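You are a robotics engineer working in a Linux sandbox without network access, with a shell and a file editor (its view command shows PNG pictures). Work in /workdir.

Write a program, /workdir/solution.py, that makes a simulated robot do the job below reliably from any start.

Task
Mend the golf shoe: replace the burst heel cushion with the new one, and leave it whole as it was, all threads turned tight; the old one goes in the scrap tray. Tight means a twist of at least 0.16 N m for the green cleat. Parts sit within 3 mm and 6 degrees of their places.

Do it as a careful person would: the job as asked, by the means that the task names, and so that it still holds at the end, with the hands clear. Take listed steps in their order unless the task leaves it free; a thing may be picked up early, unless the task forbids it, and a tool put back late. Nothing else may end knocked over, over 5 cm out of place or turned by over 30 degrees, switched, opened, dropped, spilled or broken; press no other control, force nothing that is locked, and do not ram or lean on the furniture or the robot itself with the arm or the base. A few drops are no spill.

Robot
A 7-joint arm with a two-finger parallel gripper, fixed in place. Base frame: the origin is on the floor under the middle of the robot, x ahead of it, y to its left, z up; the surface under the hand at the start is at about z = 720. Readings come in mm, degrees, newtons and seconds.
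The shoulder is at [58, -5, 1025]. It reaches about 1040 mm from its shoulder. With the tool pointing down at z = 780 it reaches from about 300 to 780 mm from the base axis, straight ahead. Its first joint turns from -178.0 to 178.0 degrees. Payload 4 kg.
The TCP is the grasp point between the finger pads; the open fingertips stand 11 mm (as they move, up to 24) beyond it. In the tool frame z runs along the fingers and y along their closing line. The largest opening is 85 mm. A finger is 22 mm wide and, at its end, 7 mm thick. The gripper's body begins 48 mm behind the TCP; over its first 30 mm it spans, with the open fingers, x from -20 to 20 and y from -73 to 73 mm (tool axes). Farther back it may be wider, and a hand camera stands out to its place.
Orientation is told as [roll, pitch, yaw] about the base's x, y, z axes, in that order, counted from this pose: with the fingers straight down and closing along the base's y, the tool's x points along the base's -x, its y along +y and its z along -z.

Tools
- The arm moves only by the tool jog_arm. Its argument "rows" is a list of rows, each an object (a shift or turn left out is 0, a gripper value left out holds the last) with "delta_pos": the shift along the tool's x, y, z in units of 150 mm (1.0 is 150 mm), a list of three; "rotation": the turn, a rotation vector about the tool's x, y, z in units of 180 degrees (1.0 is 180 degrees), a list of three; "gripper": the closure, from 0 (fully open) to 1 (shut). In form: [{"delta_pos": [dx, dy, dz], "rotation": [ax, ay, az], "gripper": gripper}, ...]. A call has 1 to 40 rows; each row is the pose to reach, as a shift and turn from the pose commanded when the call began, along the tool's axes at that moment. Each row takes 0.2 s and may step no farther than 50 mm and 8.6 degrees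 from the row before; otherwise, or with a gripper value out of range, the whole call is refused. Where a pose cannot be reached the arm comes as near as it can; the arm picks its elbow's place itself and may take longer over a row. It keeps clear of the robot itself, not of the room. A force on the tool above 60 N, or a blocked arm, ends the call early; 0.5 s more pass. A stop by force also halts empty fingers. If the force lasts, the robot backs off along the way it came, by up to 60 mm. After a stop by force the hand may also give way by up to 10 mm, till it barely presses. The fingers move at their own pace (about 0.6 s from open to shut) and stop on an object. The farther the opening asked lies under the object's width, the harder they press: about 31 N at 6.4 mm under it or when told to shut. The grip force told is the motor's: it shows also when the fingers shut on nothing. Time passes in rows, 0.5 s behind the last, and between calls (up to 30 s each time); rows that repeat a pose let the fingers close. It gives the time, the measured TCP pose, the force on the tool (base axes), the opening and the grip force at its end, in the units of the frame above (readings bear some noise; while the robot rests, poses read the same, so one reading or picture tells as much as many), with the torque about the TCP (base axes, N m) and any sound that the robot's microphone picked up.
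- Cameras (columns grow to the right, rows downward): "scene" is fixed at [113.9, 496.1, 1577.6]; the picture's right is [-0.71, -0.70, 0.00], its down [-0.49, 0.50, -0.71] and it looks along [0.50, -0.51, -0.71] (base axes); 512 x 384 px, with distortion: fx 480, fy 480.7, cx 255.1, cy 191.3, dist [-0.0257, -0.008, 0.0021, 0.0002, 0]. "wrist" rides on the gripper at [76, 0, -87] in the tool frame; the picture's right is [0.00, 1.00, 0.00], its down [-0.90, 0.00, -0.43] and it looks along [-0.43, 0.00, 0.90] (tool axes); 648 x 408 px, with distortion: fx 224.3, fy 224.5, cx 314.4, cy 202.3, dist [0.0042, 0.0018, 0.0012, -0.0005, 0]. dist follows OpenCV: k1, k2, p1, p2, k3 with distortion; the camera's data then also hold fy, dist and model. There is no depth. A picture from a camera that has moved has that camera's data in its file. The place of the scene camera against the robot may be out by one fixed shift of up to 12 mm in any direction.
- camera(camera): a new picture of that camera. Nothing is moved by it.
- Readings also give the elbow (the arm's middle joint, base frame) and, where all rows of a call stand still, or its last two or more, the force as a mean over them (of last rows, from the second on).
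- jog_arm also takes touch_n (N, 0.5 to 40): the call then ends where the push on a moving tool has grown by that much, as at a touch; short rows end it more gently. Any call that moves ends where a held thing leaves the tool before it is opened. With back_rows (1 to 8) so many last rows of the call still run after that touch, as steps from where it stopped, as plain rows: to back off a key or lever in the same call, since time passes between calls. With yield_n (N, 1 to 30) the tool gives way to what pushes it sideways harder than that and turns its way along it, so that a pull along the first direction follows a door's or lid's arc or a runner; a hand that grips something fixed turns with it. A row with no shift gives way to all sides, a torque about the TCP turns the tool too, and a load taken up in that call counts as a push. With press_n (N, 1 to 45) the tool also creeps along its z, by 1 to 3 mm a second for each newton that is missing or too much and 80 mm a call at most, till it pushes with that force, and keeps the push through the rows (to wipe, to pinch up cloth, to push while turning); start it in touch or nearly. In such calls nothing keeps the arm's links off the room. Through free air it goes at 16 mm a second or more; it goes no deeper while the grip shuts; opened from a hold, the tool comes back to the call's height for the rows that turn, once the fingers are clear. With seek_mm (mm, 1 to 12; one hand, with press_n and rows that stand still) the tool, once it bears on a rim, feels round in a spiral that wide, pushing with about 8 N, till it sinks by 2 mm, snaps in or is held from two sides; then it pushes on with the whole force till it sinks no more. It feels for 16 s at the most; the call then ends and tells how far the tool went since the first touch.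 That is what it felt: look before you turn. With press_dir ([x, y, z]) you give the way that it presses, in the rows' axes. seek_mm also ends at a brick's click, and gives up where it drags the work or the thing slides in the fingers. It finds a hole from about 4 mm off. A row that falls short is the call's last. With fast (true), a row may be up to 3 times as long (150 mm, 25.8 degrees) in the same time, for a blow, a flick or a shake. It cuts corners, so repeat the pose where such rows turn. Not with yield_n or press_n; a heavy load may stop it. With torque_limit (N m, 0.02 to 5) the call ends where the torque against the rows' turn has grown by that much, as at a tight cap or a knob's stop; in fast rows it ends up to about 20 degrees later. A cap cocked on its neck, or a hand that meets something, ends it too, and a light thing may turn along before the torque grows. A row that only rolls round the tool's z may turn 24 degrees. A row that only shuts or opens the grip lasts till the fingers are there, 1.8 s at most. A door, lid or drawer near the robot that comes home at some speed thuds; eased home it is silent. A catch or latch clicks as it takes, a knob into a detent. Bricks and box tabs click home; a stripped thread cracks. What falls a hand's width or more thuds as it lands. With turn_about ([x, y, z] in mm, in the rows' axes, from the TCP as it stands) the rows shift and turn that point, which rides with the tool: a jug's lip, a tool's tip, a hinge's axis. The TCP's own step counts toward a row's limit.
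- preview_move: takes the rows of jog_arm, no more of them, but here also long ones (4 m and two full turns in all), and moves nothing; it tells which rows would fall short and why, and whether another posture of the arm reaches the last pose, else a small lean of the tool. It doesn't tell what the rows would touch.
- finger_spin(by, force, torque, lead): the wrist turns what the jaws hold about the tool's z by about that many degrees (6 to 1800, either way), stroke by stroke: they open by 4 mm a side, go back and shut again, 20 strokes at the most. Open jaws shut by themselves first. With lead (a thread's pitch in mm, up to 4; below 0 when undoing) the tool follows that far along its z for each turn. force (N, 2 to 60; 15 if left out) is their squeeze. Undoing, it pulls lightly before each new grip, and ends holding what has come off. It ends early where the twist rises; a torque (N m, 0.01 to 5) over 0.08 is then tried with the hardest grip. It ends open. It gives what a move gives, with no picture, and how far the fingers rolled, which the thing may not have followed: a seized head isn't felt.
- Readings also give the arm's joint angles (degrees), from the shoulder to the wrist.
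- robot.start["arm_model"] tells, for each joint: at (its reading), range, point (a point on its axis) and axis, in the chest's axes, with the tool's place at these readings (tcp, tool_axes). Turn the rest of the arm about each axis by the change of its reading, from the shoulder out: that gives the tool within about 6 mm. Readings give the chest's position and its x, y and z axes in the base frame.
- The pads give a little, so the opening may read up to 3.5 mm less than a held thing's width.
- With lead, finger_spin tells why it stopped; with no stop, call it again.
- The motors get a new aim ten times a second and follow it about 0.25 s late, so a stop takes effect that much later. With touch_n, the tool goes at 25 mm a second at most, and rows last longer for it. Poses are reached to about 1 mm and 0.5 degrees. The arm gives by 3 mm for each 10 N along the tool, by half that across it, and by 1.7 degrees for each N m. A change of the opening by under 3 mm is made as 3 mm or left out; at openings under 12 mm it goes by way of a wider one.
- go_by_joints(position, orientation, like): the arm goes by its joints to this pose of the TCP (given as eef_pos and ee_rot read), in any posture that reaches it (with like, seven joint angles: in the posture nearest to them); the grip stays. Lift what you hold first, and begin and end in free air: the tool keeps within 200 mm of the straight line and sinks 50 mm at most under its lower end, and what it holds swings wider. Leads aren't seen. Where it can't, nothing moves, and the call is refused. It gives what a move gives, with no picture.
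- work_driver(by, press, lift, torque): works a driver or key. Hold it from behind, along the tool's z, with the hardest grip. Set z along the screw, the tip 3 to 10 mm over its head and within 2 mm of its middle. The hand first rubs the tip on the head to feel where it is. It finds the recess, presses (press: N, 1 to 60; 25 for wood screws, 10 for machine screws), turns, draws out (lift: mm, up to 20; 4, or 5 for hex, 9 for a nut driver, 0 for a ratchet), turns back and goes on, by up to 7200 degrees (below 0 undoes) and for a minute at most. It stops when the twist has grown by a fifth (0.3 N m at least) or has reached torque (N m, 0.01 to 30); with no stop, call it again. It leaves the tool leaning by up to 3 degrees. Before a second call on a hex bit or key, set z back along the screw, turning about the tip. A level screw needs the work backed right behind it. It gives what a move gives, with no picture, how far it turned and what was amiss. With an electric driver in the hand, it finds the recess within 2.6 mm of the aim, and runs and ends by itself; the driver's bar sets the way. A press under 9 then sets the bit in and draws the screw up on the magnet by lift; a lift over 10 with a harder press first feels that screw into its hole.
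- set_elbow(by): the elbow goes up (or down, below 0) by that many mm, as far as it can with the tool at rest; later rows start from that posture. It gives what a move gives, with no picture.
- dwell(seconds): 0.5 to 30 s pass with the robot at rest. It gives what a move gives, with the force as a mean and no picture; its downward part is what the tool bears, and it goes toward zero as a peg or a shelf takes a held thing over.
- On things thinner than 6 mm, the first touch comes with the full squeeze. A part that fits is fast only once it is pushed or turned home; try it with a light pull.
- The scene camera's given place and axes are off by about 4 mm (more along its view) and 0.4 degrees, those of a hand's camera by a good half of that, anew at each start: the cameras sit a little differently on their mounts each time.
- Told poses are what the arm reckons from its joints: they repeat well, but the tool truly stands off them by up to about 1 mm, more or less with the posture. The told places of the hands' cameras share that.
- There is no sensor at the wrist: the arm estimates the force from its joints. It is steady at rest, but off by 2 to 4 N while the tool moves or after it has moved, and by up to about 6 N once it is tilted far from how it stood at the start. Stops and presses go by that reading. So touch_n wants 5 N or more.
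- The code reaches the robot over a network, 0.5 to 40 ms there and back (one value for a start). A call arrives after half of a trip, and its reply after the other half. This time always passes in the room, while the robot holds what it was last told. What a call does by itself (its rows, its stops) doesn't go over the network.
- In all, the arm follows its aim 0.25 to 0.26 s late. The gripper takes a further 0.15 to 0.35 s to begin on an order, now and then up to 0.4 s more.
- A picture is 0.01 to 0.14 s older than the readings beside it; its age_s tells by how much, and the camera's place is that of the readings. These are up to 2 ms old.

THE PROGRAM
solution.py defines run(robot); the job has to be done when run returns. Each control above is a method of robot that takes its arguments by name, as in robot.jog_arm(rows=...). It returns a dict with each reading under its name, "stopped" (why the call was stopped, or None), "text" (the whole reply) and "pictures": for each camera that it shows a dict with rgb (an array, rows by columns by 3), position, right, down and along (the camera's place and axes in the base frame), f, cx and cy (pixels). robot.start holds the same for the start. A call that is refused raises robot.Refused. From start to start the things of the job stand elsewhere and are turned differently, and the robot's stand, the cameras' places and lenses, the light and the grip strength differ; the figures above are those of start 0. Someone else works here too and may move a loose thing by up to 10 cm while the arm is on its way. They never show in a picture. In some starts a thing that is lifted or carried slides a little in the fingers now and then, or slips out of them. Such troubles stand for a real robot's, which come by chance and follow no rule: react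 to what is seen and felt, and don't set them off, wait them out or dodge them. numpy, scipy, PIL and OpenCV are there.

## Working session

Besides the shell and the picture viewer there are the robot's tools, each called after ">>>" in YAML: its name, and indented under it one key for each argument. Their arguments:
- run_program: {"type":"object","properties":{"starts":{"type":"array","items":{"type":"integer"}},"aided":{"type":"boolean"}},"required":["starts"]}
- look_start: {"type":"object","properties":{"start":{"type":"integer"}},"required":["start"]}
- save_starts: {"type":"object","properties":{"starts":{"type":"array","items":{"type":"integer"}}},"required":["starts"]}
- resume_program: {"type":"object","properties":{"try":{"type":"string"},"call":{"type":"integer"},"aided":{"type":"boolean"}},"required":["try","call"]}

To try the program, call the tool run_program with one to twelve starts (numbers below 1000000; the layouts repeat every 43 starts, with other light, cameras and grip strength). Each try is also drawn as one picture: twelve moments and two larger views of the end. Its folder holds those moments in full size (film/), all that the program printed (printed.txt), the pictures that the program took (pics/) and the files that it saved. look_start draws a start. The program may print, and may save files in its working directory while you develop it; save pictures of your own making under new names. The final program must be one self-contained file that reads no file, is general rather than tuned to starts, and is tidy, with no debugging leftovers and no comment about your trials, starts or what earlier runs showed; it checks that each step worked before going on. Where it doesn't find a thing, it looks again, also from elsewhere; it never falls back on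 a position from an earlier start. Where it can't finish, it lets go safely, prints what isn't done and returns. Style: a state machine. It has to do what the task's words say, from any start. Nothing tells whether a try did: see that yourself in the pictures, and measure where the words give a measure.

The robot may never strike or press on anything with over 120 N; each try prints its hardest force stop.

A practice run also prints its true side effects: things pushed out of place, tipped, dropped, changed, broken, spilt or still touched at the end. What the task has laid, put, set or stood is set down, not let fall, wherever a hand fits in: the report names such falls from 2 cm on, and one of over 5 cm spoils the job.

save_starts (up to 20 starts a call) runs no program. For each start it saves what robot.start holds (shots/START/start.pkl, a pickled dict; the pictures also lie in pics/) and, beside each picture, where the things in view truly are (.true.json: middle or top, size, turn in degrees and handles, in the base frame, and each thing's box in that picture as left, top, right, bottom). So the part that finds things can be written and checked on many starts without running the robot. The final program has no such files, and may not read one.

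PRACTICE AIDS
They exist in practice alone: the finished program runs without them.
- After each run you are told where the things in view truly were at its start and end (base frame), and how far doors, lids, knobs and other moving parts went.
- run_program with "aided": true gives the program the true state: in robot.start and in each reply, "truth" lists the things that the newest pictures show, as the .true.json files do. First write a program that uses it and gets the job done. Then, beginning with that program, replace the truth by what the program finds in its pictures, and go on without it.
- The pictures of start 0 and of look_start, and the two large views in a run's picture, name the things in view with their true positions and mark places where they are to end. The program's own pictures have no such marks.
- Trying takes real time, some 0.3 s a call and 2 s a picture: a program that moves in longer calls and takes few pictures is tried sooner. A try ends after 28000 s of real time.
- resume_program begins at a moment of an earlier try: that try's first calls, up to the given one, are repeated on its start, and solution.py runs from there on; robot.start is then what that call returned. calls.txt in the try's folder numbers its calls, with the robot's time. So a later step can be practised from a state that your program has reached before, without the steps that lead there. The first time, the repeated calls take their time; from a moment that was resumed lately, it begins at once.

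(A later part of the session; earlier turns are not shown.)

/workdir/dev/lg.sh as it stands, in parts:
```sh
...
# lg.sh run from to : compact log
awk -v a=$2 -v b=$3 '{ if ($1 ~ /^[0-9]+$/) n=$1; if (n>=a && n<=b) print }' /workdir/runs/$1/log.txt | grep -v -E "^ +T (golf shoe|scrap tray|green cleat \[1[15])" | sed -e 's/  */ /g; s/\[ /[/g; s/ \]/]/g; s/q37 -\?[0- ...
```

>>> run_program:
  starts: [430,1,5,8,12,13,16,20,28,26,10,22]
  aided: true

```text
start 430: the program ran to its end; ended at 466 s after 218 calls; force stops 0; side effects: none; picture: runs/027_start430/film.png
truly, at the start (base frame, mm): new cushion middle [642.0, -120.0, 738.0], turned -132.0 degrees; orange heel wedge middle [634.0, 116.0, 868.0], turned -90.0 degrees; grey shank plate middle [634.0, 94.0, 881.0], turned -90.0 degrees; black heel tread middle [634.0, 116.0, 882.0], turned -90.0 degrees; green cleat middle [612.0, 0.0, 882.0], turned -90.0 degrees; green cleat middle [650.0, 0.0, 882.0], turned -90.0 degrees; green cleat middle [631.0, -42.0, 882.0], turned -90.0 degrees; green cleat middle [633.0, 146.0, 892.0], turned -90.0 degrees; green cleat middle [633.0, 84.0, 892.0], turned -90.0 degrees; scrap tray top [658.0, 350.0, 734.0], turned -90.0 degrees
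truly, at the end (base frame, mm): orange heel wedge middle [635.0, 115.0, 868.0], turned -90.0 degrees; grey shank plate middle [635.0, 94.0, 881.0], turned -90.0 degrees; black heel tread middle [635.0, 115.0, 882.0], turned -90.0 degrees; green cleat middle [612.0, 0.0, 882.0], turned -90.0 degrees; green cleat middle [650.0, 0.0, 882.0], turned -90.0 degrees; green cleat middle [631.0, -42.0, 882.0], turned -90.0 degrees; green cleat middle [504.0, 347.0, 736.0], turned -53.0 degrees; green cleat middle [504.0, 167.0, 736.0], turned -45.0 degrees; burst heel cushion middle [658.0, 352.0, 742.0], turned -90.0 degrees; scrap tray top [658.0, 350.0, 734.0], turned -90.0 degrees; golf shoe middle [633.0, 51.0, 813.0], turned -90.0 degrees; golf shoe board middle [598.0, 50.0, 725.0], turned -90.0 degrees; scrap tray middle [658.0, 350.0, 742.0], turned -90.0 degrees; leaflet middle [871.0, -225.0, 853.0], turned -91.0 degrees
find_shoe | uns par recover loc app par | uns par | loc app par | app scrap check_scrap | loc app par app ins | app ins | real 1113

start 1: the program ran to its end; ended at 705 s after 318 calls; force stops 0; side effects: golf wedge is still touched; picture: runs/027_start1/film.png
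truly, at the start (base frame, mm): new cushion middle [609.0, -248.0, 738.0], turned 176.0 degrees; orange heel wedge middle [634.0, 16.0, 868.0], turned -90.0 degrees; grey shank plate middle [634.0, -6.0, 881.0], turned -90.0 degrees; black heel tread middle [634.0, 16.0, 882.0], turned -90.0 degrees; green cleat middle [612.0, -100.0, 882.0], turned -90.0 degrees; green cleat middle [650.0, -100.0, 882.0], turned -90.0 degrees; green cleat middle [631.0, -142.0, 882.0], turned -90.0 degrees; green cleat middle [633.0, 46.0, 892.0], turned -90.0 degrees; green cleat middle [633.0, -16.0, 892.0], turned -90.0 degrees; scrap tray top [658.0, 250.0, 734.0], turned -90.0 degrees
truly, at the end (base frame, mm): new cushion middle [609.0, -248.0, 738.0], turned 176.0 degrees; orange heel wedge middle [584.0, -199.0, 964.0], turned -141.0 degrees; grey shank plate middle [516.0, 7.0, 734.0], turned -99.0 degrees; black heel tread middle [506.0, 225.0, 734.0], turned -92.0 degrees; green cleat middle [612.0, -100.0, 882.0], turned -90.0 degrees; green cleat middle [650.0, -100.0, 882.0], turned -90.0 degrees; green cleat middle [631.0, -142.0, 882.0], turned -90.0 degrees; green cleat middle [503.0, 78.0, 736.0], turned -52.0 degrees; green cleat middle [484.0, 62.0, 736.0], turned -33.0 degrees; burst heel cushion middle [633.0, 15.0, 864.0], turned -90.0 degrees; scrap tray top [658.0, 250.0, 734.0], turned -90.0 degrees; golf shoe middle [633.0, -49.0, 813.0], turned -90.0 degrees; golf shoe board middle [598.0, -50.0, 725.0], turned -90.0 degrees; leaflet middle [865.0, -339.0, 853.0], turned -91.0 degrees
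Stopped: no headway in the state 'deliver'.
Not done: set aside the heel wedge.
Not done: set aside the shank plate.
Not done: scrap the burst cushion.
Not done: fit the new cushion.
Not done: fit the heel wedge.
Not done: fit the shank plate.
Not done: fit the heel tread.
Not done: fit the front heel cleat.
Not done: fit the rear heel cleat.
Not done: tighten the front heel cleat.
Not done: tighten the rear heel cleat.
Not done: look in the tray for the burst cushion.
Not done: look over the heel's three layers.
find_shoe | uns par | uns par | loc app par DROP recover loc app app drag loc split loc app app tip_over app | loc topple postpone loc app drag loc app app tip_over back_off par back_off par back_off par back_off par back_off par back_off par back_off par back_off par back_off par back_off par back_off par back_off par back_off par back_off real 1431

start 5: the program ran to its end; ended at 665 s after 310 calls; force stops 0; side effects: none; picture: runs/027_start5/film.png
truly, at the start (base frame, mm): new cushion middle [554.0, -215.0, 738.0], turned 7.0 degrees; orange heel wedge middle [634.0, 16.0, 868.0], turned -90.0 degrees; grey shank plate middle [634.0, -6.0, 881.0], turned -90.0 degrees; black heel tread middle [634.0, 16.0, 882.0], turned -90.0 degrees; green cleat middle [612.0, -100.0, 882.0], turned -90.0 degrees; green cleat middle [650.0, -100.0, 882.0], turned -90.0 degrees; green cleat middle [631.0, -142.0, 882.0], turned -90.0 degrees; green cleat middle [633.0, 46.0, 892.0], turned -90.0 degrees; green cleat middle [633.0, -16.0, 892.0], turned -90.0 degrees; scrap tray top [658.0, 250.0, 734.0], turned -90.0 degrees; golf shoe middle [633.0, -49.0, 813.0], turned -90.0 degrees
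truly, at the end (base frame, mm): new cushion middle [554.0, -215.0, 738.0], turned 7.0 degrees; orange heel wedge middle [505.0, 10.0, 750.0], turned -127.0 degrees; grey shank plate middle [464.0, 20.0, 746.0], turned -110.0 degrees; black heel tread middle [459.0, 41.0, 744.0], turned -99.0 degrees; green cleat middle [504.0, 68.0, 736.0], turned -45.0 degrees; burst heel cushion middle [633.0, 15.0, 864.0], turned -90.0 degrees; scrap tray top [658.0, 250.0, 734.0], turned -90.0 degrees; golf shoe middle [633.0, -49.0, 813.0], turned -90.0 degrees; golf shoe board middle [598.0, -50.0, 725.0], turned -90.0 degrees; scrap tray middle [658.0, 250.0, 742.0], turned -90.0 degrees
Stopped: no headway in the state 'approach'.
Not done: set aside the heel wedge.
Not done: set aside the heel tread.
Not done: set aside the shank plate.
Not done: scrap the burst cushion.
Not done: fit the new cushion.
Not done: fit the heel wedge.
Not done: fit the shank plate.
Not done: fit the heel tread.
Not done: fit the front heel cleat.
Not done: fit the rear heel cleat.
Not done: tighten the front heel cleat.
Not done: tighten the rear heel cleat.
Not done: look in the tray for the burst cushion.
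Not done: look over the heel's three layers.
find_shoe | uns par | uns par | loc app par DROP recover loc split loc topple postpone loc topple postpone loc app app drag loc app app app loc app app app loc app app app loc app app app loc real 1250

start 8: the program ran to its end; ended at 777 s after 325 calls; force stops 0; side effects: none; picture: runs/027_start8/film.png
truly, at the start (base frame, mm): new cushion middle [652.0, -316.0, 738.0], turned -105.0 degrees; orange heel wedge middle [684.0, -34.0, 868.0], turned -90.0 degrees; grey shank plate middle [684.0, -56.0, 881.0], turned -90.0 degrees; black heel tread middle [684.0, -34.0, 882.0], turned -90.0 degrees; green cleat middle [662.0, -150.0, 882.0], turned -90.0 degrees; green cleat middle [700.0, -150.0, 882.0], turned -90.0 degrees; green cleat middle [681.0, -192.0, 882.0], turned -90.0 degrees; green cleat middle [683.0, -4.0, 892.0], turned -90.0 degrees; green cleat middle [683.0, -66.0, 892.0], turned -90.0 degrees; scrap tray top [708.0, 200.0, 734.0], turned -90.0 degrees; golf shoe middle [683.0, -99.0, 813.0], turned -90.0 degrees; golf shoe board middle [648.0, -100.0, 725.0], turned -90.0 degrees
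truly, at the end (base frame, mm): new cushion middle [652.0, -316.0, 738.0], turned -105.0 degrees; orange heel wedge middle [596.0, -92.0, 747.0], turned -106.0 degrees; grey shank plate middle [613.0, 85.0, 736.0], turned 90.0 degrees; black heel tread middle [554.0, 245.0, 734.0], turned -90.0 degrees; green cleat middle [662.0, -150.0, 882.0], turned -90.0 degrees; green cleat middle [700.0, -150.0, 882.0], turned -90.0 degrees; green cleat middle [681.0, -192.0, 882.0], turned -90.0 degrees; green cleat middle [553.0, 18.0, 736.0], turned -45.0 degrees; green cleat middle [552.0, -29.0, 736.0], turned -96.0 degrees; burst heel cushion middle [683.0, -35.0, 864.0], turned -90.0 degrees; scrap tray top [708.0, 200.0, 734.0], turned -90.0 degrees; golf shoe middle [683.0, -99.0, 813.0], turned -90.0 degrees; golf shoe board middle [648.0, -100.0, 725.0], turned -90.0 degrees; scrap tray middle [708.0, 200.0, 742.0], turned -90.0 degrees
Stopped: no headway in the state 'locate'.
Not done: set aside the heel wedge.
Not done: scrap the burst cushion.
Not done: fit the new cushion.
Not done: fit the heel wedge.
Not done: fit the shank plate.
Not done: fit the heel tread.
Not done: fit the front heel cleat.
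Not done: fit the rear heel cleat.
Not done: tighten the front heel cleat.
Not done: tighten the rear heel cleat.
Not done: look in the tray for the burst cushion.
Not done: look over the heel's three layers.
find_shoe | uns par | uns par | loc app par DROP recover loc split loc app par app | loc app par app | loc app drag loc app drag loc app drag loc app drag loc app drag loc app drag loc app drag loc app drag loc app drag loc app drag loc app drag loc app drag loc app drag loc app drag real 1503

start 12: the program ran to its end; ended at 939 s after 514 calls; force stops 0; side effects: none; picture: runs/027_start12/film.png
truly, at the start (base frame, mm): new cushion middle [582.0, -325.0, 738.0], turned 177.0 degrees; orange heel wedge middle [634.0, -84.0, 868.0], turned -90.0 degrees; grey shank plate middle [634.0, -106.0, 881.0], turned -90.0 degrees; black heel tread middle [634.0, -84.0, 882.0], turned -90.0 degrees; green cleat middle [612.0, -200.0, 882.0], turned -90.0 degrees; green cleat middle [650.0, -200.0, 882.0], turned -90.0 degrees; green cleat middle [631.0, -242.0, 882.0], turned -90.0 degrees; green cleat middle [633.0, -54.0, 892.0], turned -90.0 degrees; green cleat middle [633.0, -116.0, 892.0], turned -90.0 degrees; scrap tray top [658.0, 150.0, 734.0], turned -90.0 degrees; golf shoe middle [633.0, -149.0, 813.0], turned -90.0 degrees
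truly, at the end (base frame, mm): orange heel wedge middle [635.0, -84.0, 868.0], turned -90.0 degrees; grey shank plate middle [634.0, -105.0, 881.0], turned -90.0 degrees; black heel tread middle [634.0, -85.0, 882.0], turned -91.0 degrees; green cleat middle [612.0, -200.0, 882.0], turned -90.0 degrees; green cleat middle [650.0, -200.0, 882.0], turned -90.0 degrees; green cleat middle [631.0, -242.0, 882.0], turned -90.0 degrees; green cleat middle [468.0, 20.0, 736.0], turned -71.0 degrees; green cleat middle [459.0, -5.0, 736.0], turned -89.0 degrees; burst heel cushion middle [658.0, 150.0, 742.0], turned -89.0 degrees; golf shoe middle [633.0, -149.0, 813.0], turned -90.0 degrees; golf shoe board middle [598.0, -150.0, 725.0], turned -90.0 degrees; scrap tray middle [658.0, 150.0, 742.0], turned -90.0 degrees
find_shoe | uns par | uns par | loc app par DROP recover loc split loc topple postpone loc app drag loc app drag loc app drag loc app app tip_over app | loc app app par app tip_over app | loc app tip_over app | app scrap check_scrap | loc app par app ins | app ins | app ins | app ins | real 1817

start 13: the program ran to its end; ended at 1003 s after 513 calls; force stops 0; side effects: golf wedge is still touched; picture: runs/027_start13/film.png
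truly, at the start (base frame, mm): new cushion middle [636.0, -122.0, 738.0], turned 19.0 degrees; orange heel wedge middle [634.0, 116.0, 868.0], turned -90.0 degrees; grey shank plate middle [634.0, 94.0, 881.0], turned -90.0 degrees; black heel tread middle [634.0, 116.0, 882.0], turned -90.0 degrees; green cleat middle [612.0, 0.0, 882.0], turned -90.0 degrees; green cleat middle [650.0, 0.0, 882.0], turned -90.0 degrees; green cleat middle [631.0, -42.0, 882.0], turned -90.0 degrees; green cleat middle [633.0, 146.0, 892.0], turned -90.0 degrees; green cleat middle [633.0, 84.0, 892.0], turned -90.0 degrees; scrap tray top [658.0, 350.0, 734.0], turned -90.0 degrees
truly, at the end (base frame, mm): new cushion middle [634.0, 115.0, 864.0], turned 90.0 degrees; orange heel wedge middle [571.0, -125.0, 974.0], turned -128.0 degrees; grey shank plate middle [509.0, 104.0, 741.0], turned -79.0 degrees; black heel tread middle [495.0, 123.0, 743.0], turned -79.0 degrees; green cleat middle [612.0, 0.0, 882.0], turned -90.0 degrees; green cleat middle [650.0, 0.0, 882.0], turned -90.0 degrees; green cleat middle [631.0, -42.0, 882.0], turned -90.0 degrees; green cleat middle [497.0, 179.0, 736.0], turned -47.0 degrees; green cleat middle [470.0, 146.0, 736.0], turned -38.0 degrees; burst heel cushion middle [658.0, 351.0, 742.0], turned -90.0 degrees; scrap tray top [658.0, 350.0, 734.0], turned -90.0 degrees; golf shoe middle [633.0, 51.0, 813.0], turned -90.0 degrees; golf shoe board middle [598.0, 50.0, 725.0], turned -90.0 degrees; leaflet middle [875.0, -242.0, 853.0], turned -90.0 degrees
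Stopped: no headway in the state 'deliver'.
Not done: set aside the heel wedge.
Not done: set aside the heel tread.
Not done: set aside the shank plate.
Not done: fit the heel wedge.
Not done: fit the shank plate.
Not done: fit the heel tread.
Not done: fit the front heel cleat.
Not done: fit the rear heel cleat.
Not done: tighten the front heel cleat.
Not done: tighten the rear heel cleat.
Not done: look in the tray for the burst cushion.
Not done: look over the heel's three layers.
find_shoe | uns par | uns par | loc app par | app scrap check_scrap | loc app loc app app drag loc app topple drag loc app app drag loc app app par app ins | app ins DROP recover loc split loc topple postpone loc topple postpone loc app app drag loc app tip_over back_off par back_off par back_off par back_off par back_off par back_off par back_off par back_off par back_off par back_off par back_off par back_off par back_off par back_off real 1889

start 16: the program ran to its end; ended at 1002 s after 570 calls; force stops 0; side effects: none; picture: runs/027_start16/film.png
truly, at the start (base frame, mm): new cushion middle [575.0, -242.0, 738.0], turned -122.0 degrees; orange heel wedge middle [634.0, 16.0, 868.0], turned -90.0 degrees; grey shank plate middle [634.0, -6.0, 881.0], turned -90.0 degrees; black heel tread middle [634.0, 16.0, 882.0], turned -90.0 degrees; green cleat middle [612.0, -100.0, 882.0], turned -90.0 degrees; green cleat middle [650.0, -100.0, 882.0], turned -90.0 degrees; green cleat middle [631.0, -142.0, 882.0], turned -90.0 degrees; green cleat middle [633.0, 46.0, 892.0], turned -90.0 degrees; green cleat middle [633.0, -16.0, 892.0], turned -90.0 degrees; scrap tray top [658.0, 250.0, 734.0], turned -90.0 degrees; golf shoe middle [633.0, -49.0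, 813.0], turned -90.0 degrees
truly, at the end (base frame, mm): orange heel wedge middle [634.0, 15.0, 868.0], turned -90.0 degrees; grey shank plate middle [635.0, -6.0, 881.0], turned -90.0 degrees; black heel tread middle [634.0, 15.0, 882.0], turned -90.0 degrees; green cleat middle [612.0, -100.0, 882.0], turned -90.0 degrees; green cleat middle [650.0, -100.0, 882.0], turned -90.0 degrees; green cleat middle [631.0, -142.0, 882.0], turned -90.0 degrees; green cleat middle [500.0, 75.0, 736.0], turned -54.0 degrees; green cleat middle [461.0, 47.0, 736.0], turned -42.0 degrees; burst heel cushion middle [658.0, 250.0, 742.0], turned -90.0 degrees; scrap tray top [658.0, 250.0, 734.0], turned -90.0 degrees; golf shoe middle [633.0, -49.0, 813.0], turned -90.0 degrees; golf shoe board middle [598.0, -50.0, 725.0], turned -90.0 degrees; scrap tray middle [658.0, 250.0, 742.0], turned -90.0 degrees; leaflet middle [868.0, -345.0, 853.0], turned -92.0 degrees
find_shoe | uns par | uns par | loc app par DROP recover loc split loc topple postpone loc topple postpone loc app app tip_over app | loc topple postpone loc app tip_over app | loc app drag loc app app loc app tip_over app | app scrap check_scrap | loc app par app ins | app ins | app ins par app ins | app par app ins | real 1870

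start 20: the program ran to its end; ended at 885 s after 443 calls; force stops 0; side effects: golf tread is still touched; picture: runs/027_start20/film.png
truly, at the start (base frame, mm): new cushion middle [637.0, -353.0, 738.0], turned -176.0 degrees; orange heel wedge middle [634.0, -84.0, 868.0], turned -90.0 degrees; grey shank plate middle [634.0, -106.0, 881.0], turned -90.0 degrees; black heel tread middle [634.0, -84.0, 882.0], turned -90.0 degrees; green cleat middle [612.0, -200.0, 882.0], turned -90.0 degrees; green cleat middle [650.0, -200.0, 882.0], turned -90.0 degrees; green cleat middle [631.0, -242.0, 882.0], turned -90.0 degrees; green cleat middle [633.0, -54.0, 892.0], turned -90.0 degrees; green cleat middle [633.0, -116.0, 892.0], turned -90.0 degrees; scrap tray top [658.0, 150.0, 734.0], turned -90.0 degrees
truly, at the end (base frame, mm): new cushion middle [637.0, -353.0, 738.0], turned -176.0 degrees; orange heel wedge middle [520.0, -286.0, 737.0], turned -92.0 degrees; grey shank plate middle [502.0, -444.0, 736.0], turned 90.0 degrees; black heel tread middle [608.0, -230.0, 968.0], turned -160.0 degrees; green cleat middle [612.0, -200.0, 882.0], turned -90.0 degrees; green cleat middle [650.0, -200.0, 882.0], turned -90.0 degrees; green cleat middle [631.0, -242.0, 882.0], turned -90.0 degrees; green cleat middle [503.0, 135.0, 736.0], turned -45.0 degrees; green cleat middle [498.0, -29.0, 736.0], turned -94.0 degrees; burst heel cushion middle [633.0, -85.0, 864.0], turned -90.0 degrees; scrap tray top [658.0, 150.0, 734.0], turned -90.0 degrees; golf shoe middle [633.0, -149.0, 813.0], turned -90.0 degrees; golf shoe board middle [598.0, -150.0, 725.0], turned -90.0 degrees; leaflet middle [877.0, -451.0, 853.0], turned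 -92.0 degrees
Stopped: no headway in the state 'deliver'.
Not done: set aside the heel tread.
Not done: scrap the burst cushion.
Not done: fit the new cushion.
Not done: fit the heel wedge.
Not done: fit the shank plate.
Not done: fit the heel tread.
Not done: fit the front heel cleat.
Not done: fit the rear heel cleat.
Not done: tighten the front heel cleat.
Not done: tighten the rear heel cleat.
Not done: look in the tray for the burst cushion.
Not done: look over the heel's three layers.
find_shoe | uns par | uns par | loc app par DROP recover loc split loc topple postpone loc topple postpone loc app drag loc app app tip_over app loc app | loc topple postpone loc app tip_over app loc app par app | loc app app tip_over back_off par back_off par back_off par back_off par back_off par back_off par back_off par back_off par back_off par back_off par back_off par back_off par back_off par back_off real 1722

start 28: the program ran to its end; ended at 992 s after 555 calls; force stops 0; side effects: none; picture: runs/027_start28/film.png
truly, at the start (base frame, mm): new cushion middle [653.0, -9.0, 738.0], turned -178.0 degrees; orange heel wedge middle [634.0, 216.0, 868.0], turned -90.0 degrees; grey shank plate middle [634.0, 194.0, 881.0], turned -90.0 degrees; black heel tread middle [634.0, 216.0, 882.0], turned -90.0 degrees; green cleat middle [612.0, 100.0, 882.0], turned -90.0 degrees; green cleat middle [650.0, 100.0, 882.0], turned -90.0 degrees; green cleat middle [631.0, 58.0, 882.0], turned -90.0 degrees; green cleat middle [633.0, 246.0, 892.0], turned -90.0 degrees; green cleat middle [633.0, 184.0, 892.0], turned -90.0 degrees; scrap tray top [658.0, 450.0, 734.0], turned -90.0 degrees
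truly, at the end (base frame, mm): new cushion middle [634.0, 214.0, 864.0], turned -90.0 degrees; orange heel wedge middle [503.0, -66.0, 737.0], turned -90.0 degrees; grey shank plate middle [505.0, 73.0, 739.0], turned 91.0 degrees; black heel tread middle [501.0, 154.0, 741.0], turned -90.0 degrees; green cleat middle [612.0, 100.0, 882.0], turned -90.0 degrees; green cleat middle [650.0, 100.0, 882.0], turned -90.0 degrees; green cleat middle [631.0, 58.0, 882.0], turned -90.0 degrees; green cleat middle [504.0, 266.0, 736.0], turned -46.0 degrees; green cleat middle [503.0, 209.0, 736.0], turned -48.0 degrees; golf shoe middle [633.0, 151.0, 813.0], turned -90.0 degrees; golf shoe board middle [598.0, 150.0, 725.0], turned -90.0 degrees; scrap tray middle [658.0, 450.0, 742.0], turned -90.0 degrees
Stopped: the shoe is not to be seen where it stood.
Not done: set aside the shank plate.
Not done: set aside the heel tread.
Not done: fit the heel wedge.
Not done: fit the shank plate.
Not done: fit the heel tread.
Not done: fit the front heel cleat.
Not done: fit the rear heel cleat.
Not done: tighten the front heel cleat.
Not done: tighten the rear heel cleat.
Not done: look in the tray for the burst cushion.
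Not done: look over the heel's three layers.
find_shoe | uns par | uns par | loc app recover loc app recover loc app par | app scrap check_scrap | loc app loc app app par recover loc app par app ins | app ins DROP recover loc split loc topple postpone loc topple postpone loc app app app tip_over back_off back_off par back_off back_off par back_off back_off recover loc app tip_over app | loc topple postpone loc app par real 1850

start 26: the program ran to its end; ended at 1096 s after 594 calls; force stops 0; side effects: none; picture: runs/027_start26/film.png
truly, at the start (base frame, mm): new cushion middle [412.0, -500.0, 738.0], turned -22.0 degrees; orange heel wedge middle [601.0, -366.0, 868.0], turned -135.0 degrees; grey shank plate middle [586.0, -382.0, 881.0], turned -135.0 degrees; black heel tread middle [601.0, -366.0, 882.0], turned -135.0 degrees; green cleat middle [504.0, -433.0, 882.0], turned -135.0 degrees; green cleat middle [531.0, -459.0, 882.0], turned -135.0 degrees; green cleat middle [487.0, -476.0, 882.0], turned -135.0 degrees; green cleat middle [622.0, -344.0, 892.0], turned -135.0 degrees; green cleat middle [578.0, -388.0, 892.0], turned -135.0 degrees; scrap tray top [784.0, -217.0, 734.0], turned -135.0 degrees
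truly, at the end (base frame, mm): orange heel wedge middle [601.0, -367.0, 868.0], turned -135.0 degrees; grey shank plate middle [586.0, -382.0, 881.0], turned -135.0 degrees; black heel tread middle [601.0, -367.0, 882.0], turned -135.0 degrees; green cleat middle [504.0, -433.0, 882.0], turned -135.0 degrees; green cleat middle [531.0, -459.0, 882.0], turned -135.0 degrees; green cleat middle [487.0, -476.0, 882.0], turned -135.0 degrees; green cleat middle [545.0, -238.0, 736.0], turned -90.0 degrees; green cleat middle [504.0, -280.0, 736.0], turned -91.0 degrees; burst heel cushion middle [786.0, -218.0, 742.0], turned -45.0 degrees; scrap tray top [784.0, -217.0, 734.0], turned -135.0 degrees; golf shoe middle [554.0, -412.0, 813.0], turned -135.0 degrees; golf shoe board middle [529.0, -387.0, 725.0], turned -135.0 degrees; scrap tray middle [784.0, -217.0, 742.0], turned -135.0 degrees; leaflet middle [541.0, -768.0, 853.0], turned -133.0 degrees
find_shoe | uns par | uns par | loc app recover loc app par | app scrap check_scrap | loc app par app ins | app ins DROP recover loc split loc topple postpone loc app loc app app loc app loc app loc app tip_over app | loc app app tip_over app | loc app tip_over app app par app | app ins | app ins | app ins | real 2045

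start 10: the program ran to its end; ended at 736 s after 379 calls; force stops 0; side effects: golf wedge is still touched; picture: runs/027_start10/film.png
truly, at the start (base frame, mm): new cushion middle [664.0, -374.0, 738.0], turned -148.0 degrees; orange heel wedge middle [634.0, -84.0, 868.0], turned -90.0 degrees; grey shank plate middle [634.0, -106.0, 881.0], turned -90.0 degrees; black heel tread middle [634.0, -84.0, 882.0], turned -90.0 degrees; green cleat middle [612.0, -200.0, 882.0], turned -90.0 degrees; green cleat middle [650.0, -200.0, 882.0], turned -90.0 degrees; green cleat middle [631.0, -242.0, 882.0], turned -90.0 degrees; green cleat middle [633.0, -54.0, 892.0], turned -90.0 degrees; green cleat middle [633.0, -116.0, 892.0], turned -90.0 degrees; scrap tray top [658.0, 150.0, 734.0], turned -90.0 degrees; golf shoe middle [633.0, -149.0, 813.0], turned -90.0 degrees
truly, at the end (base frame, mm): new cushion middle [633.0, -85.0, 864.0], turned -90.0 degrees; orange heel wedge middle [541.0, -294.0, 975.0], turned -164.0 degrees; grey shank plate middle [537.0, -125.0, 736.0], turned -88.0 degrees; black heel tread middle [524.0, -107.0, 734.0], turned -88.0 degrees; green cleat middle [612.0, -200.0, 882.0], turned -90.0 degrees; green cleat middle [650.0, -200.0, 882.0], turned -90.0 degrees; green cleat middle [631.0, -242.0, 882.0], turned -90.0 degrees; green cleat middle [504.0, 136.0, 736.0], turned -45.0 degrees; green cleat middle [504.0, -32.0, 736.0], turned -90.0 degrees; burst heel cushion middle [659.0, 151.0, 742.0], turned -90.0 degrees; scrap tray top [658.0, 150.0, 734.0], turned -90.0 degrees; golf shoe middle [633.0, -149.0, 813.0], turned -90.0 degrees; golf shoe board middle [598.0, -150.0, 725.0], turned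 -90.0 degrees; leaflet middle [877.0, -416.0, 853.0], turned -87.0 degrees
Stopped: no headway in the state 'deliver'.
Not done: set aside the heel wedge.
Not done: set aside the heel tread.
Not done: set aside the shank plate.
Not done: fit the heel wedge.
Not done: fit the shank plate.
Not done: fit the heel tread.
Not done: fit the front heel cleat.
Not done: fit the rear heel cleat.
Not done: tighten the front heel cleat.
Not done: tighten the rear heel cleat.
Not done: look in the tray for the burst cushion.
Not done: look over the heel's three layers.
find_shoe | uns par | uns par | loc app par | app scrap check_scrap | loc app app recover loc app ins | app ins DROP recover loc split loc topple postpone loc topple postpone loc app app drag loc app tip_over back_off par back_off par back_off par back_off par back_off par back_off par back_off par back_off par back_off par back_off par back_off par back_off par back_off par back_off real 1507

start 22: the program ran to its end; ended at 693 s after 308 calls; force stops 0; side effects: golf wedge is still touched; picture: runs/027_start22/film.png
truly, at the start (base frame, mm): new cushion middle [700.0, -117.0, 738.0], turned 55.0 degrees; orange heel wedge middle [634.0, 116.0, 868.0], turned -90.0 degrees; grey shank plate middle [634.0, 94.0, 881.0], turned -90.0 degrees; black heel tread middle [634.0, 116.0, 882.0], turned -90.0 degrees; green cleat middle [612.0, 0.0, 882.0], turned -90.0 degrees; green cleat middle [650.0, 0.0, 882.0], turned -90.0 degrees; green cleat middle [631.0, -42.0, 882.0], turned -90.0 degrees; green cleat middle [633.0, 146.0, 892.0], turned -90.0 degrees; green cleat middle [633.0, 84.0, 892.0], turned -90.0 degrees; scrap tray top [658.0, 350.0, 734.0], turned -90.0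 degrees; golf shoe middle [633.0, 51.0, 813.0], turned -90.0 degrees
truly, at the end (base frame, mm): orange heel wedge middle [579.0, -116.0, 967.0], turned -125.0 degrees; grey shank plate middle [503.0, -100.0, 736.0], turned 88.0 degrees; black heel tread middle [458.0, 93.0, 734.0], turned -78.0 degrees; green cleat middle [612.0, 0.0, 882.0], turned -90.0 degrees; green cleat middle [650.0, 0.0, 882.0], turned -90.0 degrees; green cleat middle [631.0, -42.0, 882.0], turned -90.0 degrees; green cleat middle [494.0, 183.0, 736.0], turned -36.0 degrees; green cleat middle [492.0, 121.0, 736.0], turned -36.0 degrees; burst heel cushion middle [633.0, 115.0, 864.0], turned -90.0 degrees; scrap tray top [658.0, 350.0, 734.0], turned -90.0 degrees; golf shoe middle [633.0, 51.0, 813.0], turned -90.0 degrees; golf shoe board middle [598.0, 50.0, 725.0], turned -90.0 degrees; leaflet middle [871.0, -180.0, 853.0], turned -88.0 degrees
Stopped: no headway in the state 'deliver'.
Not done: set aside the heel wedge.
Not done: set aside the heel tread.
Not done: scrap the burst cushion.
Not done: fit the new cushion.
Not done: fit the heel wedge.
Not done: fit the shank plate.
Not done: fit the heel tread.
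Not done: fit the front heel cleat.
Not done: fit the rear heel cleat.
Not done: tighten the front heel cleat.
Not done: tighten the rear heel cleat.
Not done: look in the tray for the burst cushion.
Not done: look over the heel's three layers.
find_shoe | uns par | uns par | loc app par DROP recover loc split loc topple postpone loc app app tip_over app | loc app drag loc app app tip_over back_off par back_off par back_off par back_off par back_off par back_off par back_off par back_off par back_off par back_off par back_off par back_off par back_off par back_off real 1399
```

```bash
cd /workdir; for s in 1 13 20 10 22 28; do echo "--- $s"; n=$(grep -n -m1 '^== back_off' runs/027_start$s/log.txt | cut -d: -f1); head -n $n runs/027_start$s/log.txt | grep -v '^ *T ' | tail -6 | sed 's/  */ /g' | cut -c1-260; done; echo; for s in 12 16 26; do grep -A22 '^== tip_over' runs/027_start$s/log.txt | grep -E 'TOUCH' | sed 's/  */ /g' | cut -c1-150; done
```

```text
--- 1
246 552s jog 11 [502.9 -44.5 964.9] [ 0.2 -0.1 89.8] F [-1.1 2.6 0.8] w 56.4 36.5 q37 28 -73 
247 552s jog 1 [502.9 -44.6 964.8] [ 0.1 0. 89.6] F [-1.2 2.6 0.8] w 56.4 37.2 q37 28 -73 
248 picture
 see_hold False [ 19.89 0.25 -16.67 77.49 -0.08 -162.39]
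249 559s jog 20 [ 535.4 -228.7 964.7] [-48.6 -25.1 166.5] F [-2.4 3.4 1.1] w 56.4 37.0 q37 -26 3 out of reach, approached as far as the arm can: row 20 (row 20: joint 6 at its end (1 is at the shoulder); short by 12.0 mm and 5.0 degrees)
== back_off the heel wedge (call 249, real 1171)
--- 13
414 816s jog 1 [503.3 55.7 965.3] [-0.1 -0.2 90.1] F [-0.4 2.3 -0.4] w 56.4 42.3 q37 -12 -102 
415 picture
 see_hold False [ 19.27 0.05 -14.5 77.06 -0.11 -162.52]
416 822s jog 20 [ 535.7 -134.8 965.8] [-56.2 -23.9 179. ] F [0.3 3.2 2.3] w 56.4 42.9 q37 -40 3 
417 823s jog 13 [ 537.1 -142. 965.9] [ -57.1 -25. -177. ] F [-0.2 2.9 2.3] w 56.4 42.5 q37 -48 0 out of reach, approached as far as the arm can: row 1 (row 1: joint 6 at its end (1 is at the shoulder); short by 4.0 mm and 2.0 degrees)
== back_off the heel wedge (call 417, real 1585)
--- 20
371 744s jog 14 [ 503. -144.4 965. ] [ 0. 0. 90.3] F [ 1.2 -0.2 0.2] w 53.5 35.2 q37 3 -70 
372 744s jog 1 [ 503.2 -144.2 966. ] [ 0. 0. 89.8] F [ 2. -0.5 -0.2] w 53.5 34.7 q37 3 -71 
373 picture
 see_hold False [ 22. 0.18 -19.68 -73.11 -0.09 164.33]
374 750s jog 20 [ 562.2 -259.5 965.7] [-43.6 -22.5 159.1] F [1.1 1.1 2.1] w 53.5 34.8 q37 -28 -2 out of reach, approached as far as the arm can: row 16 (row 16: joint 6 at its end (1 is at the shoulder); short by 8.0 mm and 5.0 degrees)
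== back_off the heel tread (call 374, real 1455)
--- 10
307 609s jog 13 [ 503. -144.7 965.1] [ 0.1 -0.1 90.1] F [-0.3 0.6 -0.6] w 56.4 41.0 q37 -11 -76 
308 609s jog 1 [ 503.1 -144.3 965.2] [ 0.1 -0.1 89.7] F [0.3 0.9 0.4] w 56.4 40.4 q37 -10 -76 
309 picture
 see_hold False [ 18.85 0.02 -15.09 77.94 -0.03 -162.19]
310 614s jog 20 [ 494.2 -323.3 965.2] [-40.4 -25.6 151.3] F [-2.9 -0.7 2.4] w 56.4 40.6 q37 -41 -6 out of reach, approached as far as the arm can: row 15 (row 15: joint 6 at its end (1 is at the shoulder); short by 12.0 mm and 6.0 degrees)
== back_off the heel wedge (call 310, real 1280)
--- 22
208 510s jog 1 [504.7 56.1 968.1] [ 0.1 0.1 89.8] F [ 0.9 0.8 -0.3] w 56.8 37.1 q37 1 -97 
209 picture
 see_hold False [ 18.79 0.46 -16.01 76.08 -0.17 -162.94]
210 516s jog 20 [ 537.8 -134.5 967.3] [-56.6 -23.6 179.6] F [0.8 0.8 0.2] w 56.8 36.6 q37 -25 9 
211 517s jog 13 [ 538.6 -140.3 967.5] [ -57.4 -24.7 -177.2] F [-0.6 0.6 0. ] w 56.8 36.9 q37 -40 3 out of reach, approached as far as the arm can: row 1 (row 1: joint 6 at its end (1 is at the shoulder); short by 5.0 mm and 2.0 degrees)
== back_off the heel wedge (call 211, real 1078)
--- 28
409 729s jog 1 [503.2 155.1 966.3] [-0.2 -0.1 90.1] F [0. 1.8 0.8] w 56.3 31.3 q37 6 -107 
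410 picture
 see_hold False [ 19.23 0.08 -14.81 77.47 -0.46 -161.8 ]
411 735s jog 20 [534.6 -28.3 965.8] [-76.7 24.1 -6. ] F [ 0.4 1. -1.7] w 56.3 32.0 q37 62 -175 
412 737s jog 14 [543.3 -84. 965.5] [-89.5 9.4 -36.9] F [0. 2.3 0.3] w 56.3 31.5 q37 87 -175 out of reach, approached as far as the arm can: row 6 (row 6: joint 6, 7 at its end (1 is at the shoulder); short by 9.0 mm and 6.0 degrees)
== back_off the heel wedge (call 412, real 1468)

227 538s jog 8 {'touch_n': 6.0} [502.7 150.1 847.7] [ -1.2 -56.1 -89. ] F [-0.1 -1. 2.7] w 21.8 33.9 q37 -9 30 stopped in row 5: TOUCH
294 648s jog 8 {'touch_n': 6.0} [ 504. -386.3 795.2] [ -0.4 -56.5 -88.9] F [-0.2 -2.4 3.2] w 55.8 33.5 q37 23 27 stopped in row 5: TOUCH
329 703s jog 8 {'touch_n': 6.0} [ 503.5 -254.3 789.8] [ 0.6 -61.2 -90.7] F [ 1. -1.5 1.5] w 52.3 32.4 q37 3 18 stopped in row 5: TOUCH
191 468s jog 8 {'touch_n': 6.0} [504. 243.3 792.7] [ 0.9 -58.3 -91.7] F [0.8 0.7 1.8] w 55.6 39.6 q37 -13 30 stopped in row 5: TOUCH
267 598s jog 8 {'touch_n': 6.0} [ 503. -215.9 845.2] [ 0.5 -55.8 -90.6] F [1.8 1. 2.9] w 22.1 40.3 q37 -21 24 stopped in row 5: TOUCH
336 701s jog 8 {'touch_n': 6.0} [564.1 121.7 789.4] [ 0.6 -61.2 -90.4] F [2.9 1.4 2.8] w 52.1 37.8 q37 -9 33 stopped in row 5: TOUCH
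430 863s jog 8 {'touch_n': 6.0} [ 238.4 -545.5 797.1] [ -4.1 -59.1 -131.7] F [0. 1.9 2.6] w 55.0 34.5 q37 3 36 stopped in row 5: TOUCH
466 926s jog 8 {'touch_n': 6.0} [ 538.8 -222.4 789.2] [ -0.5 -61.4 -134.8] F [1.7 2.3 2.1] w 52.6 36.8 q37 -9 36 stopped in row 5: TOUCH
```

```bash
cd /workdir && n=$(grep -n -m1 '^== drag' runs/027_start5/log.txt | cut -d: -f1); tail -n +$((n-28)) runs/027_start5/log.txt | grep -v -E '^ +T (golf|scrap|green|new|burst)|picture$' | sed 's/  */ /g; s/q37 -\?[0-9]* //' | cut -c1-135 | head -95
```

```text
159 406s jog 14 [631.6 -35.5 964.3] [-0.4 -0.1 90. ] F [-0.9 -2.1 1.1] w 85.3 0.1 -86 
160 407s jog 1 [630.8 -34.5 964.3] [-0.4 -0.1 90. ] F [-0.8 -0.7 1.2] w 85.3 0.1 -86 
 watch_shoe True [631.51 14.98 859.25] -90.15
162 409s jog 4 [500.8 -84. 974.2] [-0.3 -0.2 90. ] F [-1.6 -0.8 1.3] w 85.3 0.0 -78 
 spot r260 n1 A [ 47.3 -98.28 -121.88 -8.39 -0.32 -28.9 ] sup 1.00 seen 1.00
 spot r260 n1 A [ 47.93 -98.54 -120.27 -9.21 -1.06 -28.91] sup 1.00 seen 1.00
164 411s jog 3 [533.4 30.8 974. ] [ 0.3 0.3 89.8] F [-0.3 -1.1 1.1] w 85.3 0.1 -94 
 spot r25 n2 A [ 47.89 -98.66 -120.92 -8.97 -0.25 -29.07] sup 0.92 seen 1.00
== approach the heel wedge (call 165, real 932)
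166 413s jog 9 [528.4 -48. 963.9] [ 10. -27.2 55.8] F [-1.3 -0.9 0. ] w 69.9 0.2 -84 
167 418s jog 20 {'touch_n': 20} [528. -47.8 865.6] [ 10. -27.1 55.9] F [-3.3 1.4 1.9] w 69.9 0.0 -76 
168 421s jog 12 {'touch_n': 20} [528. -47.9 806.4] [ 10. -27.1 55.9] F [-3.4 0.1 1.9] w 69.9 0.0 -70 
169 422s jog 2 [477. -68.1 819.2] [ 9.7 -27.4 56. ] F [-4.5 -0.5 1.1] w 70.5 0.0 -65 
171 425s jog 12 {'touch_n': 20} [528.4 -48.5 807. ] [ 9.8 -27.2 56. ] F [-1.5 -1.8 1.6] w 69.9 0.0 -71 
 spot r25 n2 U None
 spot r25 n2 A [ 46.18 -99.69 -118.77 -23.42 4.36 -28.58] sup 0.92 seen 0.95
 tell_face True [ 47.05 -99.44 -118.67 -24.18 4.97 -25.54]
== approach the heel wedge (call 172, real 946)
== drag the heel wedge (call 172, real 946)
 T orange heel wedge [ 48.2 -95.4 -110.2] -116.0 156
 T grey shank plate [ 45.4 -137.4 -113.2] -97.0 166
 T black heel tread [ 26.4 -147.4 -115.2] -87.0 168
173 427s jog 5 [527.9 -47.6 965. ] [ 9.7 -27.1 56. ] F [-2.2 0.3 0.6] w 69.9 0.1 -84 
174 431s jog 20 [532.7 -42.8 963.7] [ 2. 26.5 135.7] F [-2.9 -0.1 -0.4] w 0.0 34.6 -76 
175 433s jog 5 [534.5 -40.9 963.8] [ 0. 39.9 154.2] F [-2.2 2.9 1.2] w 0.0 34.3 -96 
176 435s jog 7 [534.1 -42.2 810.6] [ 0.1 40. 154.1] F [-3.2 1.4 1.5] w 0.0 34.1 -165 
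177 439s jog 19 {'touch_n': 6.0} [534.6 -41.8 763.6] [ 0. 39.9 154.2] F [-3.8 1.9 3.6] w 0.0 33.1 -161 stopped in row 18: TOUCH
178 443s jog 16 {'press_n': 7, 'press_dir': [-0.6414496315691577, 0.0, 0.7671651518152994]} [499.7 9.5 766.4] [ 0.3 40.9 153.9] F [ 0.2
179 444s jog 2 [496.7 12.7 788. ] [ 0.1 40.1 154.2] F [-2.9 1.4 -0.8] w 0.0 34.4 -163 
== locate the heel wedge (call 179, real 987)
 T orange heel wedge [ 5.3 -126.5 -109.2] -127.0 152
 T grey shank plate [ -4.6 -167.5 -113.2] -110.0 169
 T black heel tread [ -25.6 -172.6 -115.2] -99.0 168
180 445s jog 6 [497. 13.2 964.3] [ 0. 40.1 154.1] F [-3. 1.7 -0.1] w 0.0 34.4 -112 
181 449s jog 17 [532.3 -39.8 974.1] [-0.2 -0.2 89.5] F [-1.8 1.1 0.4] w 0.0 34.3 -101 
 spot r260 n1 A [ 6.59 -127.76 -118.55 -2.1 2.45 -37.67] sup 1.00 seen 1.00
 spot r260 n1 A [ 6.97 -127.62 -117.63 -1.88 1.41 -37.3 ] sup 0.99 seen 1.00
183 451s jog 3 [504.1 71.3 973.6] [-0.2 0.1 89.5] F [-0.3 -1.1 0. ] w 0.0 34.1 -115 
 spot r25 n2 A [ 6.09 -127.91 -120.1 0.84 2.45 -37.17] sup 0.93 seen 1.00
== approach the heel wedge (call 184, real 998)
185 456s jog 20 [504.1 31.6 968. ] [ 0.4 33.9 -177.9] F [-3.4 -0.6 2.1] w 69.9 0.1 -49 
186 459s jog 11 [504.1 9.1 964.4] [ -0.2 52.4 -127.3] F [-3.4 0. 2.4] w 69.9 0.0 21 
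187 461s jog 7 [504.2 9.8 807.1] [ -0.2 52.6 -127.3] F [-2.6 0.7 0.3] w 69.9 0.1 19 
188 462s jog 2 [532.4 -11.3 850.8] [ -0.2 52.4 -127.4] F [-5.4 0.4 1.7] w 69.9 0.1 27 
190 462s jog 2 [504. 9.4 807. ] [ -0.1 52.5 -127.4] F [-4.1 0. 0.7] w 69.9 0.1 18 
 spot r25 n2 U [ 2.47 -126.59 -124.82 0. -0. -36.43] sup 0.75 seen 0.62
 spot r25 n2 A [ 3.25 -125.6 -123.47 7.64 -6.84 -35.37] sup 0.92 seen 0.62
 tell_face False [ 2.98 -126.48 -123.43 6.72 -3.35 -38.89]
== approach the heel wedge (call 191, real 1012)
192 464s jog 5 [503.8 9.6 965.1] [ 0. 52.3 -127.4] F [-4.6 0.3 0.8] w 69.9 0.0 21 
193 465s jog 3 [ 503.2 10.1 1069.6] [ 0. 52.3 -127.3] F [-3.5 -0.2 2. ] w 69.9 0.1 21 
194 472s go_ 0 [ 501.3 -45.3 1068.4] [-0.1 -0.2 90. ] F [-0.4 0.6 0.7] w 69.9 0.2 -87 
195 474s jog 8 [497. 6.8 964.7] [-7.4 1.3 50.9] F [-1.7 -0.6 -0.5] w 69.9 0.1 -139 
196 476s jog 7 [496.3 6.4 803.8] [-7.3 1. 50.9] F [-0.5 -0.6 0.7] w 69.9 0.1 -144 
197 477s jog 2 [444.7 4.1 824.7] [-7.5 0.9 50.9] F [-1.6 0.7 -0.2] w 69.9 0.1 -144 
199 478s jog 2 [496.6 6.4 803.6] [-7.2 1.1 50.8] F [-3.4 0.1 0.5] w 69.9 0.0 -144 
 spot r25 n2 U None
 spot r25 n2 A [ 4.04 -130.55 -118.53 -26.86 8.8 -37.93] sup 0.92 seen 0.94
 tell_face True [ 4.77 -130.49 -117.94 -27.62 8.75 -35.83]
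== approach the heel wedge (call 200, real 1028)
201 479s jog 5 [495.7 6.5 965.4] [-7.4 0.9 50.9] F [-1. 0.3 -0.7] w 69.9 0.1 -139 
202 484s jog 20 [503.8 5.9 964.3] [-20.5 25.1 137.8] F [-2.6 0.9 0.5] w 69.9 0.1 -56 
203 488s jog 17 [510.4 4.8 963.5] [ -40.1 42.2 -156.2] F [-6.3 0.2 1.4] w 69.9 0.1 30 
204 490s jog 7 [510.8 5.5 806.3] [ -40.2 42.2 -156.4] F [-4.3 0.9 1.2] w 69.9 0.1 37 
205 491s jog 2 [504.4 14.2 861. ] [ -39.8 42.1 -156.2] F [-4.8 1.6 3.3] w 69.9 0.0 33 
207 492s jog 2 [510.5 5.2 806.4] [ -40.2 42.2 -156.3] F [-4.8 0.2 2.1] w 69.9 0.0 37 
 spot r25 n2 U None
 spot r25 n2 A None
== locate the heel wedge (call 208, real 1045)
 T orange heel wedge [ 5.3 -126.5 -109.2] -127.0 152
 T grey shank plate [ -4.6 -167.5 -113.2] -110.0 169
 T black heel tread [ -25.6 -172.6 -115.2] -99.0 168
209 494s jog 5 [510.6 5.1 965.4] [ -39.8 42.1 -156.2] F [-3.7 -1. 0.5] w 69.9 0.1 29 
210 495s jog 3 [ 511.2 6.3 1070. ] [ -39.9 42.1 -156.2] F [-5.5 0.2 2.1] w 69.9 0.0 25 
211 501s go_ 0 [ 501. -44.7 1069.5] [ 0.2 0. 89.7] F [-1.5 1.3 -0.1] w 69.9 0.1 -88 
212 502s jog 4 [632.4 -34.2 964.2] [ 0. 0.1 90.2] F [0.3 1.4 0.8] w 85.3 0.0 -90 
213 503s jog 1 [631.9 -34.5 963.9] [-0.2 0.1 89.7] F [-1.1 1.9 0.2] w 84.8 0.0 -90 
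 watch_shoe True [631.78 15.02 859.25] -90.16
215 506s jog 4 [500.5 3.2 973.6] [-0.4 0.2 89.7] F [-0.4 -1. 1.1] w 84.8 0.1 -95 
 spot r260 n1 A [ 6.69 -127.92 -120. 1.89 0.58 -37.22] sup 1.00 seen 1.00
 spot r260 n1 A [ 6.84 -127.95 -119.43 1.8 0.93 -37.23] sup 1.00 seen 1.00
217 508s jog 2 [504.3 71.1 974.1] [-0.1 0.2 90. ] F [-0.5 -0.7 0.8] w 84.8 0.0 -104 
 spot r25 n2 A [ 6.75 -127.99 -119.85 1.59 0.76 -36.95] sup 0.95 seen 1.00
== approach the heel wedge (call 218, real 1065)
219 512s jog 20 [503.9 29.8 968.2] [ 0.8 34.3 -174. ] F [-2.6 -0.2 2.6] w 69.9 0.1 -21 
220 515s jog 10 [503.8 9.3 964.2] [ 2. 51.5 -125.5] F [-4.4 -0.2 -0.3] w 69.9 0.0 38 
221 517s jog 7 [503.8 9.6 806.7] [ 1.8 51.6 -125.7] F [-3.4 0.6 2.8] w 69.9 0.0 43 
222 518s jog 2 [532.6 -8.8 851.7] [ 1.9 51.4 -125.6] F [-6.2 0.3 1.7] w 69.9 0.1 43 
224 518s jog 2 [503.6 9.1 807.5] [ 1.9 51.4 -125.6] F [-3.8 0.3 2.1] w 69.9 0.1 42 
 spot r25 n2 U [ 2.17 -126.68 -125.68 0. -0. -36.55] sup 0.69 seen 0.62
 spot r25 n2 A [ 2.93 -125.54 -124.61 8.67 -7.76 -35.37] sup 0.93 seen 0.63
 tell_face False [ 2.73 -126.1 -124.42 10.61 -6.52 -38.62]
== approach the heel wedge (call 225, real 1078)
226 520s jog 5 [503.8 9.6 964.8] [ 1.9 51.1 -125.6] F [-3.7 0.6 2.6] w 69.9 0.0 37 
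227 525s jog 20 [499.1 9.6 963.9] [ -6.7 24.2 130.6] F [-2.2 1.8 1. ] w 69.9 0.1 -83 
```

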